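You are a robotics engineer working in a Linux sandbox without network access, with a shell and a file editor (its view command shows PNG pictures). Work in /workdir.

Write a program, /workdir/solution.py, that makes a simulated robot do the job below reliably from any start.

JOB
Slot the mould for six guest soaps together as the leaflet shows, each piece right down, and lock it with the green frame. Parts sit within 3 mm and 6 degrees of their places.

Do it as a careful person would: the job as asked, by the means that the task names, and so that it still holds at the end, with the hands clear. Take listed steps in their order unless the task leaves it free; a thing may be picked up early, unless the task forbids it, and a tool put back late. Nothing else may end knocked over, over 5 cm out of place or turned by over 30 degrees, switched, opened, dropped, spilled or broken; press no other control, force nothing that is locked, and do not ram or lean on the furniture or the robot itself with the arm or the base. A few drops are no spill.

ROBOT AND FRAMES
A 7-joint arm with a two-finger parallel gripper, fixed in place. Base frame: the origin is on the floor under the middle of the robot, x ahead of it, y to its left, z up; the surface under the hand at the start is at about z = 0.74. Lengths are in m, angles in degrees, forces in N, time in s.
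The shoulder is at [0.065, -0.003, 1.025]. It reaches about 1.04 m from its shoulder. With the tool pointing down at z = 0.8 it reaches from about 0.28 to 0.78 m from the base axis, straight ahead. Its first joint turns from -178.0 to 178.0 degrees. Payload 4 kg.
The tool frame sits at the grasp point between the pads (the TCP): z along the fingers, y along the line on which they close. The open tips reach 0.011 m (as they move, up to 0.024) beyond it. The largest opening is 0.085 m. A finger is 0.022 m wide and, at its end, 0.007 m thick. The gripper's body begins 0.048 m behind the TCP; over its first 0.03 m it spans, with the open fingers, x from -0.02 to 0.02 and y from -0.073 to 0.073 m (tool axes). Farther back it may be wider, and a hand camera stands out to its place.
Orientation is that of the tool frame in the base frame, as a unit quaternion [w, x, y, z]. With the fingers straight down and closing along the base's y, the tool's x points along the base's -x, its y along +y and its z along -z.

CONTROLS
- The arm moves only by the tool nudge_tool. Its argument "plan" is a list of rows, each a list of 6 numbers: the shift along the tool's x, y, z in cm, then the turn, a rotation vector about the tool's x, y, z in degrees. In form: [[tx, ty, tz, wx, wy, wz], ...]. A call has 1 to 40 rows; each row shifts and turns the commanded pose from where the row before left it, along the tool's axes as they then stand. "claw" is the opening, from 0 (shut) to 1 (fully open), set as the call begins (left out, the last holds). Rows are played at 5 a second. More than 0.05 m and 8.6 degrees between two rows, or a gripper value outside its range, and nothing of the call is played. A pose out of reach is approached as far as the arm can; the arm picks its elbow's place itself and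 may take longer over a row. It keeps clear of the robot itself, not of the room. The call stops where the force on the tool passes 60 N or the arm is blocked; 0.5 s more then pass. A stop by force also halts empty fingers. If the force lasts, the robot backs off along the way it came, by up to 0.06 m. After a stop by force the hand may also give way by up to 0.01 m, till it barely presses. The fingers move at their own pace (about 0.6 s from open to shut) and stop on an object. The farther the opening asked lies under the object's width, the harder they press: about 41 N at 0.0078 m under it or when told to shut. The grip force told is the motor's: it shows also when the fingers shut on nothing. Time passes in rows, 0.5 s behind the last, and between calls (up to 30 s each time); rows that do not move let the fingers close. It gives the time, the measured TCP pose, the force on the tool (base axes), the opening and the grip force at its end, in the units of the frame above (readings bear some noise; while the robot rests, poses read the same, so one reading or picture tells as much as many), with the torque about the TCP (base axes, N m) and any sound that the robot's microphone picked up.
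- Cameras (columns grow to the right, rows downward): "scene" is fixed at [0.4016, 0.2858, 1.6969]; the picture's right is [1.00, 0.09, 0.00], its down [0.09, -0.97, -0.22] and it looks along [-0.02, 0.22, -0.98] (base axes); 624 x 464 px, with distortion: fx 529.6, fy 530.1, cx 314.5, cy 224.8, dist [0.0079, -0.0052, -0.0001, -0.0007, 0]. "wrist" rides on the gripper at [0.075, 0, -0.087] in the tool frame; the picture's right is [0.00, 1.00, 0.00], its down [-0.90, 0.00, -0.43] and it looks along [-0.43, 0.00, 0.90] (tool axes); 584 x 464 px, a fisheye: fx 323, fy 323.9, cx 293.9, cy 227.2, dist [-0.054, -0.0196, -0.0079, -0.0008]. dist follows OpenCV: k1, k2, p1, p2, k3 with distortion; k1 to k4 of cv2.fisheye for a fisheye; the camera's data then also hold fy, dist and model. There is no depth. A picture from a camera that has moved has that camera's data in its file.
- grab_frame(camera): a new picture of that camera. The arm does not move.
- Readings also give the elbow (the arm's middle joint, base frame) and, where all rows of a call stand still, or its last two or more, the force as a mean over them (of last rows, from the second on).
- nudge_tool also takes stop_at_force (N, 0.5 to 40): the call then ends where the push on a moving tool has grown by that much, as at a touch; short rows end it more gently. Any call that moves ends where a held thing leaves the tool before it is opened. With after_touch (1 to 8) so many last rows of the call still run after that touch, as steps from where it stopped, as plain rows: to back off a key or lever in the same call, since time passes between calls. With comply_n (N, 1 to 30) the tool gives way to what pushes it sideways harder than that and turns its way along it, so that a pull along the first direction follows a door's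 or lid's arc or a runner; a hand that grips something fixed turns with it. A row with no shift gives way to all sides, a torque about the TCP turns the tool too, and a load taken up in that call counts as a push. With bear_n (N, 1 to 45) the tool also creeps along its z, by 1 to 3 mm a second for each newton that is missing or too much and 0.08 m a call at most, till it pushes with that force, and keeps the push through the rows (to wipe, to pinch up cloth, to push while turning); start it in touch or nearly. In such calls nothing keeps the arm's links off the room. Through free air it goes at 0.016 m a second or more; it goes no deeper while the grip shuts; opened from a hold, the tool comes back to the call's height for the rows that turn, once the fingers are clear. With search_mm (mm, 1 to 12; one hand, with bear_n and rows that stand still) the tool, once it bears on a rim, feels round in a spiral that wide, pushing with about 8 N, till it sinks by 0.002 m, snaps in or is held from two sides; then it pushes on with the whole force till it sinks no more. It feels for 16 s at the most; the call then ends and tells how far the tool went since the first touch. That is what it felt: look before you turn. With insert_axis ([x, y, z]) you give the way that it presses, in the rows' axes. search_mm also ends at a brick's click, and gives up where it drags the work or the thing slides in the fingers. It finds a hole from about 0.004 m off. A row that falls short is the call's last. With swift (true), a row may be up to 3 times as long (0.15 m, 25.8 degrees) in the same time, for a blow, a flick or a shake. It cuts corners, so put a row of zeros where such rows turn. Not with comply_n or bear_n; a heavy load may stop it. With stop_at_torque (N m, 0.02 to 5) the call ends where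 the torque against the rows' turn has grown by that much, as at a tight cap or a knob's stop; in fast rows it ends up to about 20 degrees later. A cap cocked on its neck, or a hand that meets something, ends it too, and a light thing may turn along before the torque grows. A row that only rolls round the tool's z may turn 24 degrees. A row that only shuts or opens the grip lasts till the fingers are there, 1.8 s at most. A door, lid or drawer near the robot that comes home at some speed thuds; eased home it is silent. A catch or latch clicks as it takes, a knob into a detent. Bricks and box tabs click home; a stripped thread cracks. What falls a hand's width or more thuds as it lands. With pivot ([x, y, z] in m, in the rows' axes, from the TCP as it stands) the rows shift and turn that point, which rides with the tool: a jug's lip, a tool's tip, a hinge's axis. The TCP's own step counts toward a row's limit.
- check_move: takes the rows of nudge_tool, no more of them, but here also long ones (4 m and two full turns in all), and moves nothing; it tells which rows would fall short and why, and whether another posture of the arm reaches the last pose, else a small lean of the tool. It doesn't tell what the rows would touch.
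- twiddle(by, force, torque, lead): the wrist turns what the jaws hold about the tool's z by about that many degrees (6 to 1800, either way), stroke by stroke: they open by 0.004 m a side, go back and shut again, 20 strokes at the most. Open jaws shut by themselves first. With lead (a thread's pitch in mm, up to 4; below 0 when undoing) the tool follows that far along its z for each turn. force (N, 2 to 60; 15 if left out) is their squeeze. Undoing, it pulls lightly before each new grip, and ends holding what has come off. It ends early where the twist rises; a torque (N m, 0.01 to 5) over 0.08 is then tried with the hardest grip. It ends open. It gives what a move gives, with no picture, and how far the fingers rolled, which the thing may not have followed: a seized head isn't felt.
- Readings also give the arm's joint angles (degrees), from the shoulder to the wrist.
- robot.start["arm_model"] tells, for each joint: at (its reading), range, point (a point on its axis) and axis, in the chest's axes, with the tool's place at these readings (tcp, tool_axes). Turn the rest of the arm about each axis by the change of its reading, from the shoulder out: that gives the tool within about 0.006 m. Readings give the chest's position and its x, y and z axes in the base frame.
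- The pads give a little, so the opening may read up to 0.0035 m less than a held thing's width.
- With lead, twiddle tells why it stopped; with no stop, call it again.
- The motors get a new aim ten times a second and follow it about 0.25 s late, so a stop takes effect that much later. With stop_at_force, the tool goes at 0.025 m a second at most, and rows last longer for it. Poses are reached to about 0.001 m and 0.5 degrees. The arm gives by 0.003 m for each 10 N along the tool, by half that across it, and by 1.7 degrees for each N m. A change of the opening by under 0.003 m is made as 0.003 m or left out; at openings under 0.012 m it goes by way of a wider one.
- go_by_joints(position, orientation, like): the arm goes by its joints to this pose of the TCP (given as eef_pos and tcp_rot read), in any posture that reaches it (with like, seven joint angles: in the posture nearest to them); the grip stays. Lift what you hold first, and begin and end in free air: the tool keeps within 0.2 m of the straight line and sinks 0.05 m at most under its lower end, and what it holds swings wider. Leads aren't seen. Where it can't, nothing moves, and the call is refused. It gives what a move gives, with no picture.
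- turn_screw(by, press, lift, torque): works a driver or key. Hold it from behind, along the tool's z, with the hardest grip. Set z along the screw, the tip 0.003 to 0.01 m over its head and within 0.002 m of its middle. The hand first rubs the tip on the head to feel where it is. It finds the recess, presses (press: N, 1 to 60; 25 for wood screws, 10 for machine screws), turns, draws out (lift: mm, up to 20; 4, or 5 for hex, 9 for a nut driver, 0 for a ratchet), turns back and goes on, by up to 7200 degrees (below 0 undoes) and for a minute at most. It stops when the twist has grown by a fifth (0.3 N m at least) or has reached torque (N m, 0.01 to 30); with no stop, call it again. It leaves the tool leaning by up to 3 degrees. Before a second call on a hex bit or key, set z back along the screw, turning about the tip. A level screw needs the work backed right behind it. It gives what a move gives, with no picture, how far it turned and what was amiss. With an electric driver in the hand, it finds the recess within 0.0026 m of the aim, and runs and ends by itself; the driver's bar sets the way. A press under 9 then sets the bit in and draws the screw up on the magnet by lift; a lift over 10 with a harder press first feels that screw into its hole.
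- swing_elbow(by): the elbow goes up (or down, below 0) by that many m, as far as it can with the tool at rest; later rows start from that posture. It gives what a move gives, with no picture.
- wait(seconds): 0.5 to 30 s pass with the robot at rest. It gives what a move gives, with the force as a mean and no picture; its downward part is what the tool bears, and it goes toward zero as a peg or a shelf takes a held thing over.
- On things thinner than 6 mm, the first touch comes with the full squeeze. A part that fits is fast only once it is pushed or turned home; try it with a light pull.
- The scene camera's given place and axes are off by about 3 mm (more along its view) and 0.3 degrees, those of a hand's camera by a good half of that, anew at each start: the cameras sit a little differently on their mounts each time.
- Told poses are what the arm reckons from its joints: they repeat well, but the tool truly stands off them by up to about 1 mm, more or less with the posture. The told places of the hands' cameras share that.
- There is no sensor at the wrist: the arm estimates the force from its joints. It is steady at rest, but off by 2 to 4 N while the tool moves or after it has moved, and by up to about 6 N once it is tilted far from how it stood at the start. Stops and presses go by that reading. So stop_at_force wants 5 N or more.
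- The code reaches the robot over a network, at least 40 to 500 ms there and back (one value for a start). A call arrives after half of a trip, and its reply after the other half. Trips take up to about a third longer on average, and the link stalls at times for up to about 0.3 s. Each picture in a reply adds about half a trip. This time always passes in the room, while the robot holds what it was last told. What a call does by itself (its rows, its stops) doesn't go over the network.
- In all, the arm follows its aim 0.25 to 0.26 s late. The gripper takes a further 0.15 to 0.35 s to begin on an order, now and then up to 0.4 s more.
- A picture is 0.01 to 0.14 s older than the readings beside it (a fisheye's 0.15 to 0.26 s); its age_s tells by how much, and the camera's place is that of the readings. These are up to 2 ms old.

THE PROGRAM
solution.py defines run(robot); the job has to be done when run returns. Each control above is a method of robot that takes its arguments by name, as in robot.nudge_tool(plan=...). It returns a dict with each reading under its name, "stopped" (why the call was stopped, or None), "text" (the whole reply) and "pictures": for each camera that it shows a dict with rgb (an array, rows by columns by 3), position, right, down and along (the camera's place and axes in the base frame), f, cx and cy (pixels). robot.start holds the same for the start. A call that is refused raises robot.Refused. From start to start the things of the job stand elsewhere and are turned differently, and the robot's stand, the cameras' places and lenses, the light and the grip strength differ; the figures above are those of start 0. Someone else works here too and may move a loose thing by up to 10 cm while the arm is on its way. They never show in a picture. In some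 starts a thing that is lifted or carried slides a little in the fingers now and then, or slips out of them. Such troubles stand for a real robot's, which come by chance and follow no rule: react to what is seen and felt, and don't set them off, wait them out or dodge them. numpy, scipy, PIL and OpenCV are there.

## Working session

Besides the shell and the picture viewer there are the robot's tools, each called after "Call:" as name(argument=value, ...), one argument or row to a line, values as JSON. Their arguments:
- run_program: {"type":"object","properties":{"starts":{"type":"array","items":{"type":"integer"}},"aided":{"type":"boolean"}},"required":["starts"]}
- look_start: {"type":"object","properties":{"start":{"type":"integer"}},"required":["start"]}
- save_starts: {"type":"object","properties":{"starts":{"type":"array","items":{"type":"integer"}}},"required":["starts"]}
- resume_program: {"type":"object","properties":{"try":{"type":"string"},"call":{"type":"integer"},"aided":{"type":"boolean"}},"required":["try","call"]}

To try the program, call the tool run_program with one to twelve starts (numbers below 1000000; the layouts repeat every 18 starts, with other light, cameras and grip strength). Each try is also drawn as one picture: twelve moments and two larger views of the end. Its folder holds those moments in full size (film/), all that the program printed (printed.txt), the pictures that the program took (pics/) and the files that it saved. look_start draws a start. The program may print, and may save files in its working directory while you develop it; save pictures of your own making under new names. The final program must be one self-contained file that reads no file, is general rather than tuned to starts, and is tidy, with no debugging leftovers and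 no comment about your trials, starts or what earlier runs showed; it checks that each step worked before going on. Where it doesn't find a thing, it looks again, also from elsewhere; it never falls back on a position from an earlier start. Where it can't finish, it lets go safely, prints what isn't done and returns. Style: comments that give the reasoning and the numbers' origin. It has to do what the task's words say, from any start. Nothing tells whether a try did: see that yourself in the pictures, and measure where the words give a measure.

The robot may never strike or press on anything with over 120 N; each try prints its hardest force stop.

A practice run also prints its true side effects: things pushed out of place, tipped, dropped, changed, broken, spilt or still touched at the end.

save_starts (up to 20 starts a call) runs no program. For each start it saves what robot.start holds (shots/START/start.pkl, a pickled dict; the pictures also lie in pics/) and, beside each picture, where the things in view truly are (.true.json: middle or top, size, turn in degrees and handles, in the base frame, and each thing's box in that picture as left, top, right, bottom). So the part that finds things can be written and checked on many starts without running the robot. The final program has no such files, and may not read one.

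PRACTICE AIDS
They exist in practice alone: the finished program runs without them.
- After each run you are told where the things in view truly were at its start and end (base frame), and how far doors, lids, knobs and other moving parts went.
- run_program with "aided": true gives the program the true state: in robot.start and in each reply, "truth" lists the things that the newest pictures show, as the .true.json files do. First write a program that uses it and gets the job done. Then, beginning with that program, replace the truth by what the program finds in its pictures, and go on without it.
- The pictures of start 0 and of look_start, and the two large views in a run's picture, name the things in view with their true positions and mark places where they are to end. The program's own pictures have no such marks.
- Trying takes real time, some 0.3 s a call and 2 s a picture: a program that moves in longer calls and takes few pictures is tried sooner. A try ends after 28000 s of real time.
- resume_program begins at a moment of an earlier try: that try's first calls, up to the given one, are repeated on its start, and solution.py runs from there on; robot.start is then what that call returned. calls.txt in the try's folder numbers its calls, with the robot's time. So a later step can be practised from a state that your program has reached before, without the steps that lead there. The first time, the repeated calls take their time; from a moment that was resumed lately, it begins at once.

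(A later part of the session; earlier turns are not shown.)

View /workdir/pics/m0.png

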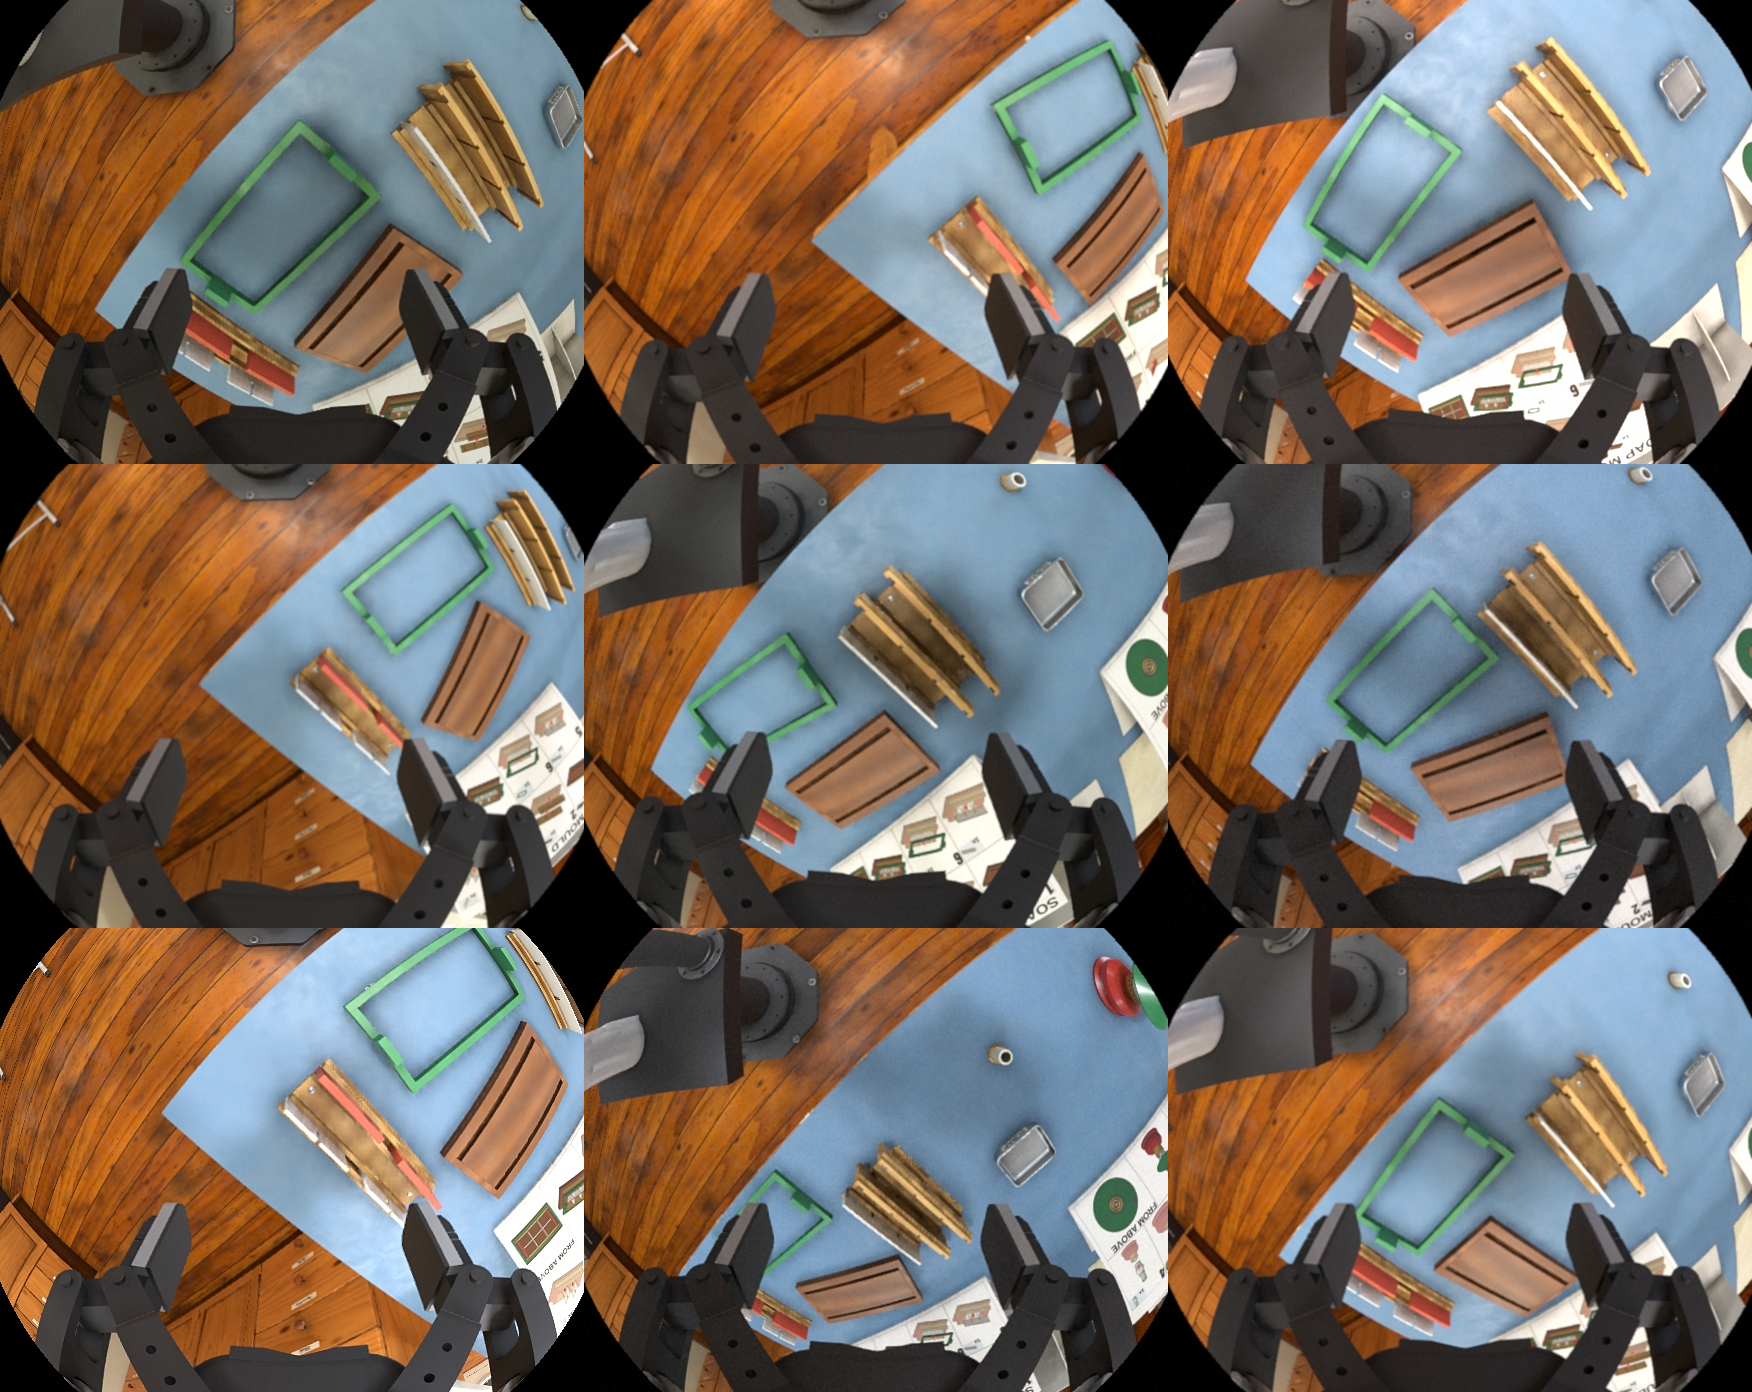

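View /workdir/pics/b.png

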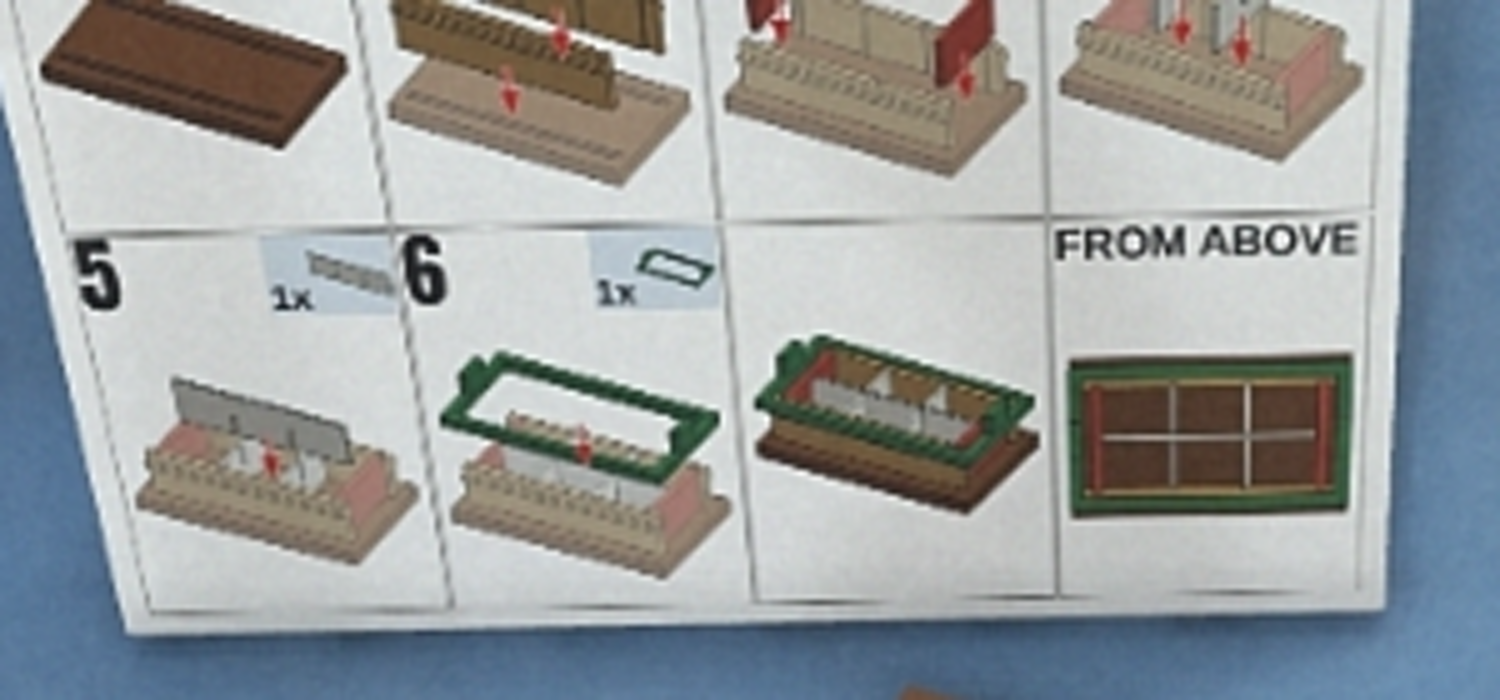

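```bash
mkdir -p /workdir/dev; cd /workdir; cat > dev/base_lib.py <<'EOF'
import numpy as np, cv2, pickle, time
from scipy.spatial.transform import Rotation as Rot

def quat_R(q): return Rot.from_quat([q[1],q[2],q[3],q[0]]).as_matrix()
def R_quat(R):
    q=Rot.from_matrix(R).as_quat(); return [float(q[3]),float(q[0]),float(q[1]),float(q[2])]
def Rz(d): return Rot.from_euler('z',d,degrees=True).as_matrix()
def down(phi,pitch=0,roll=0):
    R=Rz(phi)@np.diag([1.,-1,-1])
    return R@Rot.from_euler('y',pitch,degrees=True).as_matrix()@Rot.from_euler('x',roll,degrees=True).as_matrix()
CAM=np.array([0.075,0,-0.087]); ALONG=np.array([-0.43,0,0.903])
class Arm:
    def __init__(s,robot):
        s.r=robot; s.last=robot.start; s.sync(); s.log=[]
    def sync(s):
        s.p=np.array(s.last['eef_pos']); s.R=quat_R(s.last['tcp_rot'])
    def rows(s,p,R,step=0.04,turn=7.5):
        p=np.array(p,float)
        rv=Rot.from_matrix(s.R.T@R).as_rotvec()
        n=int(max(1,np.ceil(np.linalg.norm(p-s.p)/step),np.ceil(np.degrees(np.linalg.norm(rv))/turn)))
        out=[];p0=s.p.copy();R0=s.R.copy()
        for i in range(1,n+1):
            pn=p0+(p-p0)*i/n;Rn=R0@Rot.from_rotvec(rv*i/n).as_matrix()
            out.append([float(x) for x in np.r_[s.R.T@(pn-s.p)*100,np.degrees(rv)/n]])
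            s.p,s.R=pn,Rn
        return out
    def move(s,p,R,step=0.04,turn=7.5,still=0,**kw):
        rows=s.rows(p,R,step,turn)+[[0.]*6]*still
        for i in range(0,len(rows),40):
            s.last=s.r.nudge_tool(plan=rows[i:i+40],**kw)
            if s.last['stopped']:
                print('stopped',s.last['stopped']); break
        return s.last
    def snap(s,name,cam='wrist'):
        r=s.r.grab_frame(camera=cam)
        pic=dict(r['pictures'][cam])
        d={k:r[k] for k in ('eef_pos','tcp_rot','width','joint angles','truth') if k in r}
        d.update(pic=pic,name=name,cmd=(s.p.copy(),s.R.copy()))
        s.log.append(d); return d
    def save(s): pickle.dump(s.log,open('log.pkl','wb'))
    def look_at(s,x,dist,phi,pitch=0,roll=0):
        R=down(phi,pitch,roll)
        a=np.array([-0.30,0,0.954])
        p=np.array(x)-R@(a*dist)-R@CAM
        return p,R
EOF
cat dev/base_lib.py > solution.py; cat >> solution.py <<'EOF'
def run(robot):
    A=Arm(robot)
    T=robot.start['truth']
    if isinstance(T,dict): T=T['things']
    print(T[0])
    g=lambda n:[t for t in T if t['name']==n]
    base=np.array(g('mould base')[0]['centre']); side=[np.array(t['centre']) for t in g('mould side')]
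    end=[np.array(t['centre']) for t in g('mould end')]; sd=[np.array(t['centre']) for t in g('short divider')]
    ld=np.array(g('long divider')[0]['centre']); fr=np.array(g('clamping frame')[0]['centre'])
    t0=time.time()
    r=A.move(A.p+[0.1,0,0],down(135))
    print(r['text']); print([k for k in r], time.time()-t0)
    def view(name,x,dist,phi,pitch=0,roll=0):
        p,R=A.look_at(x,dist,phi,pitch,roll)
        r=A.move(p,R,still=1)
        d=A.snap(name)
        print(name,np.round(p,4),np.round(np.array(d['eef_pos'])-p,4),np.round(np.degrees(Rot.from_matrix(R.T@quat_R(d['tcp_rot'])).as_rotvec()),2),d['joint angles'],r['wrist_force'])
    view('side0_back',side[0],0.19,135,-25)
    view('side_top',side[0],0.17,135,17)
    view('side_top2',side[1],0.17,45,17)
    view('side_front',side[1],0.19,-45,-25)
    view('ld_front',ld,0.19,-45,-35)
    view('frame_a',fr,0.18,-45,0)
    view('frame_b',fr,0.18,45,17)
    view('frame_c',fr,0.18,135,-20)
    view('base_a',base,0.19,135,17)
    view('base_b',base,0.19,45,17)
    view('base_c',base,0.19,-45,0)
    m=(end[0]+sd[1])/2
    view('ends_top',m,0.17,-45,17)
    view('ends_b',m,0.19,-45,-25)
    view('ends_c',m,0.19,45,0)
    view('ends_d',m,0.19,135,-25)
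    A.save()
EOF
```

```text
(no output)
```

Call:
run_program(
  starts=[9],
  aided=true,
)

```text
start 9: the program crashed; ended at 4 s after 3 calls; force stops 0; side effects: none; picture: runs/003_start9/film.png
truly, at the start (base frame, m): mould base middle [0.519, 0.385, 0.748], turned -66.0 degrees; mould side middle [0.253, 0.51, 0.773], turned -135.0 degrees; mould side middle [0.285, 0.479, 0.773], turned -135.0 degrees; mould end middle [0.52, 0.157, 0.769], turned -45.0 degrees; mould end middle [0.607, 0.243, 0.769], turned -45.0 degrees; short divider middle [0.553, 0.124, 0.769], turned -45.0 degrees; short divider middle [0.639, 0.211, 0.769], turned -45.0 degrees; long divider middle [0.317, 0.446, 0.77], turned 45.0 degrees; clamping frame middle [0.377, 0.272, 0.757], turned -45.0 degrees; new wick middle [0.049, 0.601, 0.756], turned -45.0 degrees; scrap tray middle [0.198, 0.665, 0.751], turned -45.0 degrees
truly, at the end (base frame, m): mould base middle [0.519, 0.385, 0.748], turned -66.0 degrees; mould side middle [0.253, 0.51, 0.773], turned -135.0 degrees; mould side middle [0.285, 0.479, 0.773], turned -135.0 degrees; mould end middle [0.52, 0.157, 0.769], turned -45.0 degrees; mould end middle [0.607, 0.243, 0.769], turned -45.0 degrees; short divider middle [0.553, 0.124, 0.769], turned -45.0 degrees; short divider middle [0.639, 0.211, 0.769], turned -45.0 degrees; long divider middle [0.317, 0.446, 0.77], turned 45.0 degrees; clamping frame middle [0.377, 0.272, 0.757], turned -45.0 degrees; scrap tray middle [0.198, 0.665, 0.751], turned -45.0 degrees; new wick middle [0.049, 0.601, 0.756], turned -45.0 degrees; leaflet middle [0.593, 0.638, 0.873], turned -45.0 degrees
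{'name': 'mould base', 'centre': [0.519, 0.385, 0.748], 'size': [0.22, 0.136, 0.016], 'yaw': -66.0, 'tilt': 0, 'foot_top_z': [0.74, 0.756]}
clock: 2.0
eef_pos: [0.2651, 0.443, 1.0163]
tcp_rot: [0.0, 0.383, 0.924, 0.001]
wrist_force: [-0.3, -3.9, 0.9]
wrist_torque: [0.57, -0.01, 0.15]
width: 0.0852
grip_force: 0.2
joint angles: [71.6, 25.8, 10.4, 78.8, -4.6, 75.8, 73.9]
elbow: [0.123, 0.173, 1.403]
joints allow a turn about the tool's z of: [290.0, -110.0]
chest position: [0.0, -0.0002, 1.0248]
chest axes: [[1.0, 0.0, 0.0001], [0.0, 1.0, 0.0001], [-0.0001, -0.0001, 1.0]]
['stopped', 'text', 'clock', 'eef_pos', 'tcp_rot', 'wrist_force', 'wrist_torque', 'width', 'grip_force', 'joint angles', 'elbow', "joints allow a turn about the tool's z of", 'chest position', 'chest axes', 'truth', 'pictures'] 3.433678150177002
Traceback (most recent call last):
  File "solution.py", line 63, in run
    view('side0_back',side[0],0.19,135,-25)
    ~~~~^^^^^^^^^^^^^^^^^^^^^^^^^^^^^^^^^^^
  File "solution.py", line 62, in view
    print(name,np.round(p,4),np.round(np.array(d['eef_pos'])-p,4),np.round(np.degrees(Rot.from_matrix(R.T@quat_R(d['tcp_rot'])).as_rotvec()),2),d['joint angles'],r['wrist_force'])
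                                               ~^^^^^^^^^^^
KeyError: 'eef_pos'
```

```bash
cd /workdir; ls runs/003_start9 runs/003_start9/pics; cat runs/003_start9/calls.txt; python3 - <<'EOF'
for f in ('dev/base_lib.py','solution.py'):
    s=open(f).read()
    s=s.replace("d={k:r[k] for k in ('eef_pos','tcp_rot','width','joint angles','truth') if k in r}","d={k:s.last[k] for k in ('eef_pos','tcp_rot','width','joint angles') if k in s.last}; d['truth']=r.get('truth')")
    open(f,'w').write(s)
s=open('solution.py').read()
s=s.replace("print(r['text']); print([k for k in r], time.time()-t0)","print(r['pictures'].keys(), time.time()-t0); print(robot.grab_frame(camera='wrist')['text'])")
open('solution.py','w').write(s)
EOF
```

```text
runs/003_start9:
calls.txt
film
film.png
pics
printed.txt
solution.py

runs/003_start9/pics:
000_scene.json
000_scene.png
000_wrist.json
000_wrist.png
003_wrist.json
003_wrist.png
1 2.0 s nudge_tool
2 3.9 s nudge_tool
3 4.1 s grab_frame
```

Call:
run_program(
  starts=[9],
  aided=true,
)

```text
start 9: the program ran to its end; ended at 49 s after 32 calls; force stops 0; side effects: none; picture: runs/004_start9/film.png
truly, at the start (base frame, m): mould base middle [0.519, 0.385, 0.748], turned -66.0 degrees; mould side middle [0.253, 0.51, 0.773], turned -135.0 degrees; mould side middle [0.285, 0.479, 0.773], turned -135.0 degrees; mould end middle [0.52, 0.157, 0.769], turned -45.0 degrees; mould end middle [0.607, 0.243, 0.769], turned -45.0 degrees; short divider middle [0.553, 0.124, 0.769], turned -45.0 degrees; short divider middle [0.639, 0.211, 0.769], turned -45.0 degrees; long divider middle [0.317, 0.446, 0.77], turned 45.0 degrees; clamping frame middle [0.377, 0.272, 0.757], turned -45.0 degrees; new wick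 middle [0.049, 0.601, 0.756], turned -45.0 degrees; scrap tray middle [0.198, 0.665, 0.751], turned -45.0 degrees
truly, at the end (base frame, m): mould base middle [0.519, 0.385, 0.748], turned -66.0 degrees; mould side middle [0.253, 0.51, 0.773], turned -135.0 degrees; mould end middle [0.52, 0.157, 0.769], turned -45.0 degrees; mould end middle [0.607, 0.243, 0.769], turned -45.0 degrees; short divider middle [0.553, 0.124, 0.769], turned -45.0 degrees; short divider middle [0.639, 0.211, 0.769], turned -45.0 degrees; clamping frame middle [0.377, 0.272, 0.757], turned -45.0 degrees; leaflet middle [0.593, 0.638, 0.873], turned -45.0 degrees
{'name': 'mould base', 'centre': [0.519, 0.385, 0.748], 'size': [0.22, 0.136, 0.016], 'yaw': -66.0, 'tilt': 0, 'foot_top_z': [0.74, 0.756]}
dict_keys([]) 3.5332374572753906
taken
side0_back [0.2364 0.5266 0.866 ] [-0.0005 -0.0001 -0.0005] [-0.11 -0.23 -0.15] [89.9, 53.9, 17.3, 61.3, 7.2, 80.1, 55.4] [1.4, -2.6, 1.0]
side_top [0.2848 0.4782 0.8379] [0.0001 0.0002 0.0001] [-0.2   0.16 -0.31] [51.1, 40.6, -6.2, 92.0, -18.0, 45.6, 92.0] [-2.1, -0.5, -0.9]
side_top2 [0.2532 0.4472 0.8379] [0.0002 0.0001 0.0004] [ 0.14  0.12 -0.07] [97.4, 34.6, 37.7, 113.4, -34.2, 25.3, 6.8] [-0.8, -1.5, -0.5]
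side_front [0.3016 0.4624 0.866 ] [ 0.0004  0.0003 -0.0007] [-0.21 -0.19 -0.13] [74.2, 44.8, 44.5, 93.6, -59.6, 70.9, -51.9] [-1.4, -1.9, -1.5]
ld_front [0.3448 0.4182 0.8575] [-0.0004 -0.0002 -0.    ] [-0.1  -0.22  0.04] [59.0, 47.4, 39.6, 94.2, -63.4, 77.8, -38.3] [-1.8, -0.3, -2.2]
frame_a [0.3622 0.2868 0.8417] [ 0.0002  0.0002 -0.0001] [-0.11  0.04 -0.33] [81.6, 41.4, 58.9, 110.3, -43.9, 54.6, -45.9] [0.5, -2.1, 0.5]
frame_b [0.3453 0.2403 0.8319] [ 0.0012 -0.0002  0.0002] [-0.22 -0.18 -0.18] [47.7, 21.8, 11.7, 134.5, -41.0, 9.6, 47.4] [0.6, 0.8, 0.1]
frame_c [0.3705 0.2785 0.8438] [ 0.001   0.0006 -0.0002] [-0.09 -0.04 -0.08] [72.5, 34.0, 23.6, 108.9, 10.4, 42.4, 74.9] [1.4, 0.1, 1.3]
base_a [0.5507 0.3533 0.8329] [0.001  0.0006 0.0005] [-0.    0.07 -0.17] [27.2, 54.9, -0.4, 61.0, -17.0, 70.2, 114.3] [0.7, -2.0, -1.3]
base_b [0.4873 0.3533 0.8329] [0.0009 0.0011 0.    ] [ 0.29  0.16 -0.3 ] [54.7, 38.5, 25.1, 101.3, -37.3, 30.6, 39.0] [1.5, -2.2, -0.5]
base_c [0.5063 0.3977 0.8423] [ 0.0005  0.0007 -0.0003] [-0.26 -0.02 -0.33] [65.4, 57.9, 53.6, 69.2, -45.1, 73.9, -58.4] [-0.9, -2.5, 1.1]
ends_top [0.5477 0.2158 0.8339] [0.0006 0.0005 0.0004] [ 0.2  -0.12 -0.4 ] [67.1, 54.2, 61.5, 93.0, -39.1, 52.3, -43.2] [0.6, -1.5, 1.3]
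ends_b [0.5961 0.1674 0.862 ] [0.0016 0.001  0.0004] [-0.16  0.03 -0.29] [23.2, 59.2, 41.0, 58.8, -49.0, 94.7, -30.6] [-1.8, -2.7, -1.0]
ends_c [0.5668 0.1713 0.8633] [0.001  0.0013 0.0001] [ 0.    0.   -0.03] [37.2, 43.1, 32.6, 83.6, -25.0, 60.6, 45.9] [0.0, -1.9, 0.2]
ends_d [0.5629 0.2006 0.862 ] [0.0009 0.0017 0.0004] [ 0.03 -0.06 -0.44] [50.4, 41.0, 24.4, 91.9, 12.3, 44.7, 94.7] [0.5, -2.1, 0.4]
```

```bash
cd /workdir; ls runs/004_start9; python3 -c "
import cv2,numpy as np,pickle
L=pickle.load(open('runs/004_start9/log.pkl','rb'))
ims=[]
for d in L:
    im=d['pic']['rgb'][:,:,::-1].copy(); im=cv2.resize(im,None,fx=1.6,fy=1.6,interpolation=cv2.INTER_CUBIC); cv2.putText(im,d['name'],(5,25),0,0.9,(0,255,255),2); ims.append(im)
ims.append(ims[0]*0)
for k in range(4): cv2.imwrite(f'pics/m{k}.png',np.vstack([np.hstack(ims[k*4+r*2:k*4+r*2+2]) for r in range(2)]))
"
```

```text
calls.txt
film
film.png
log.pkl
pics
printed.txt
solution.py
```

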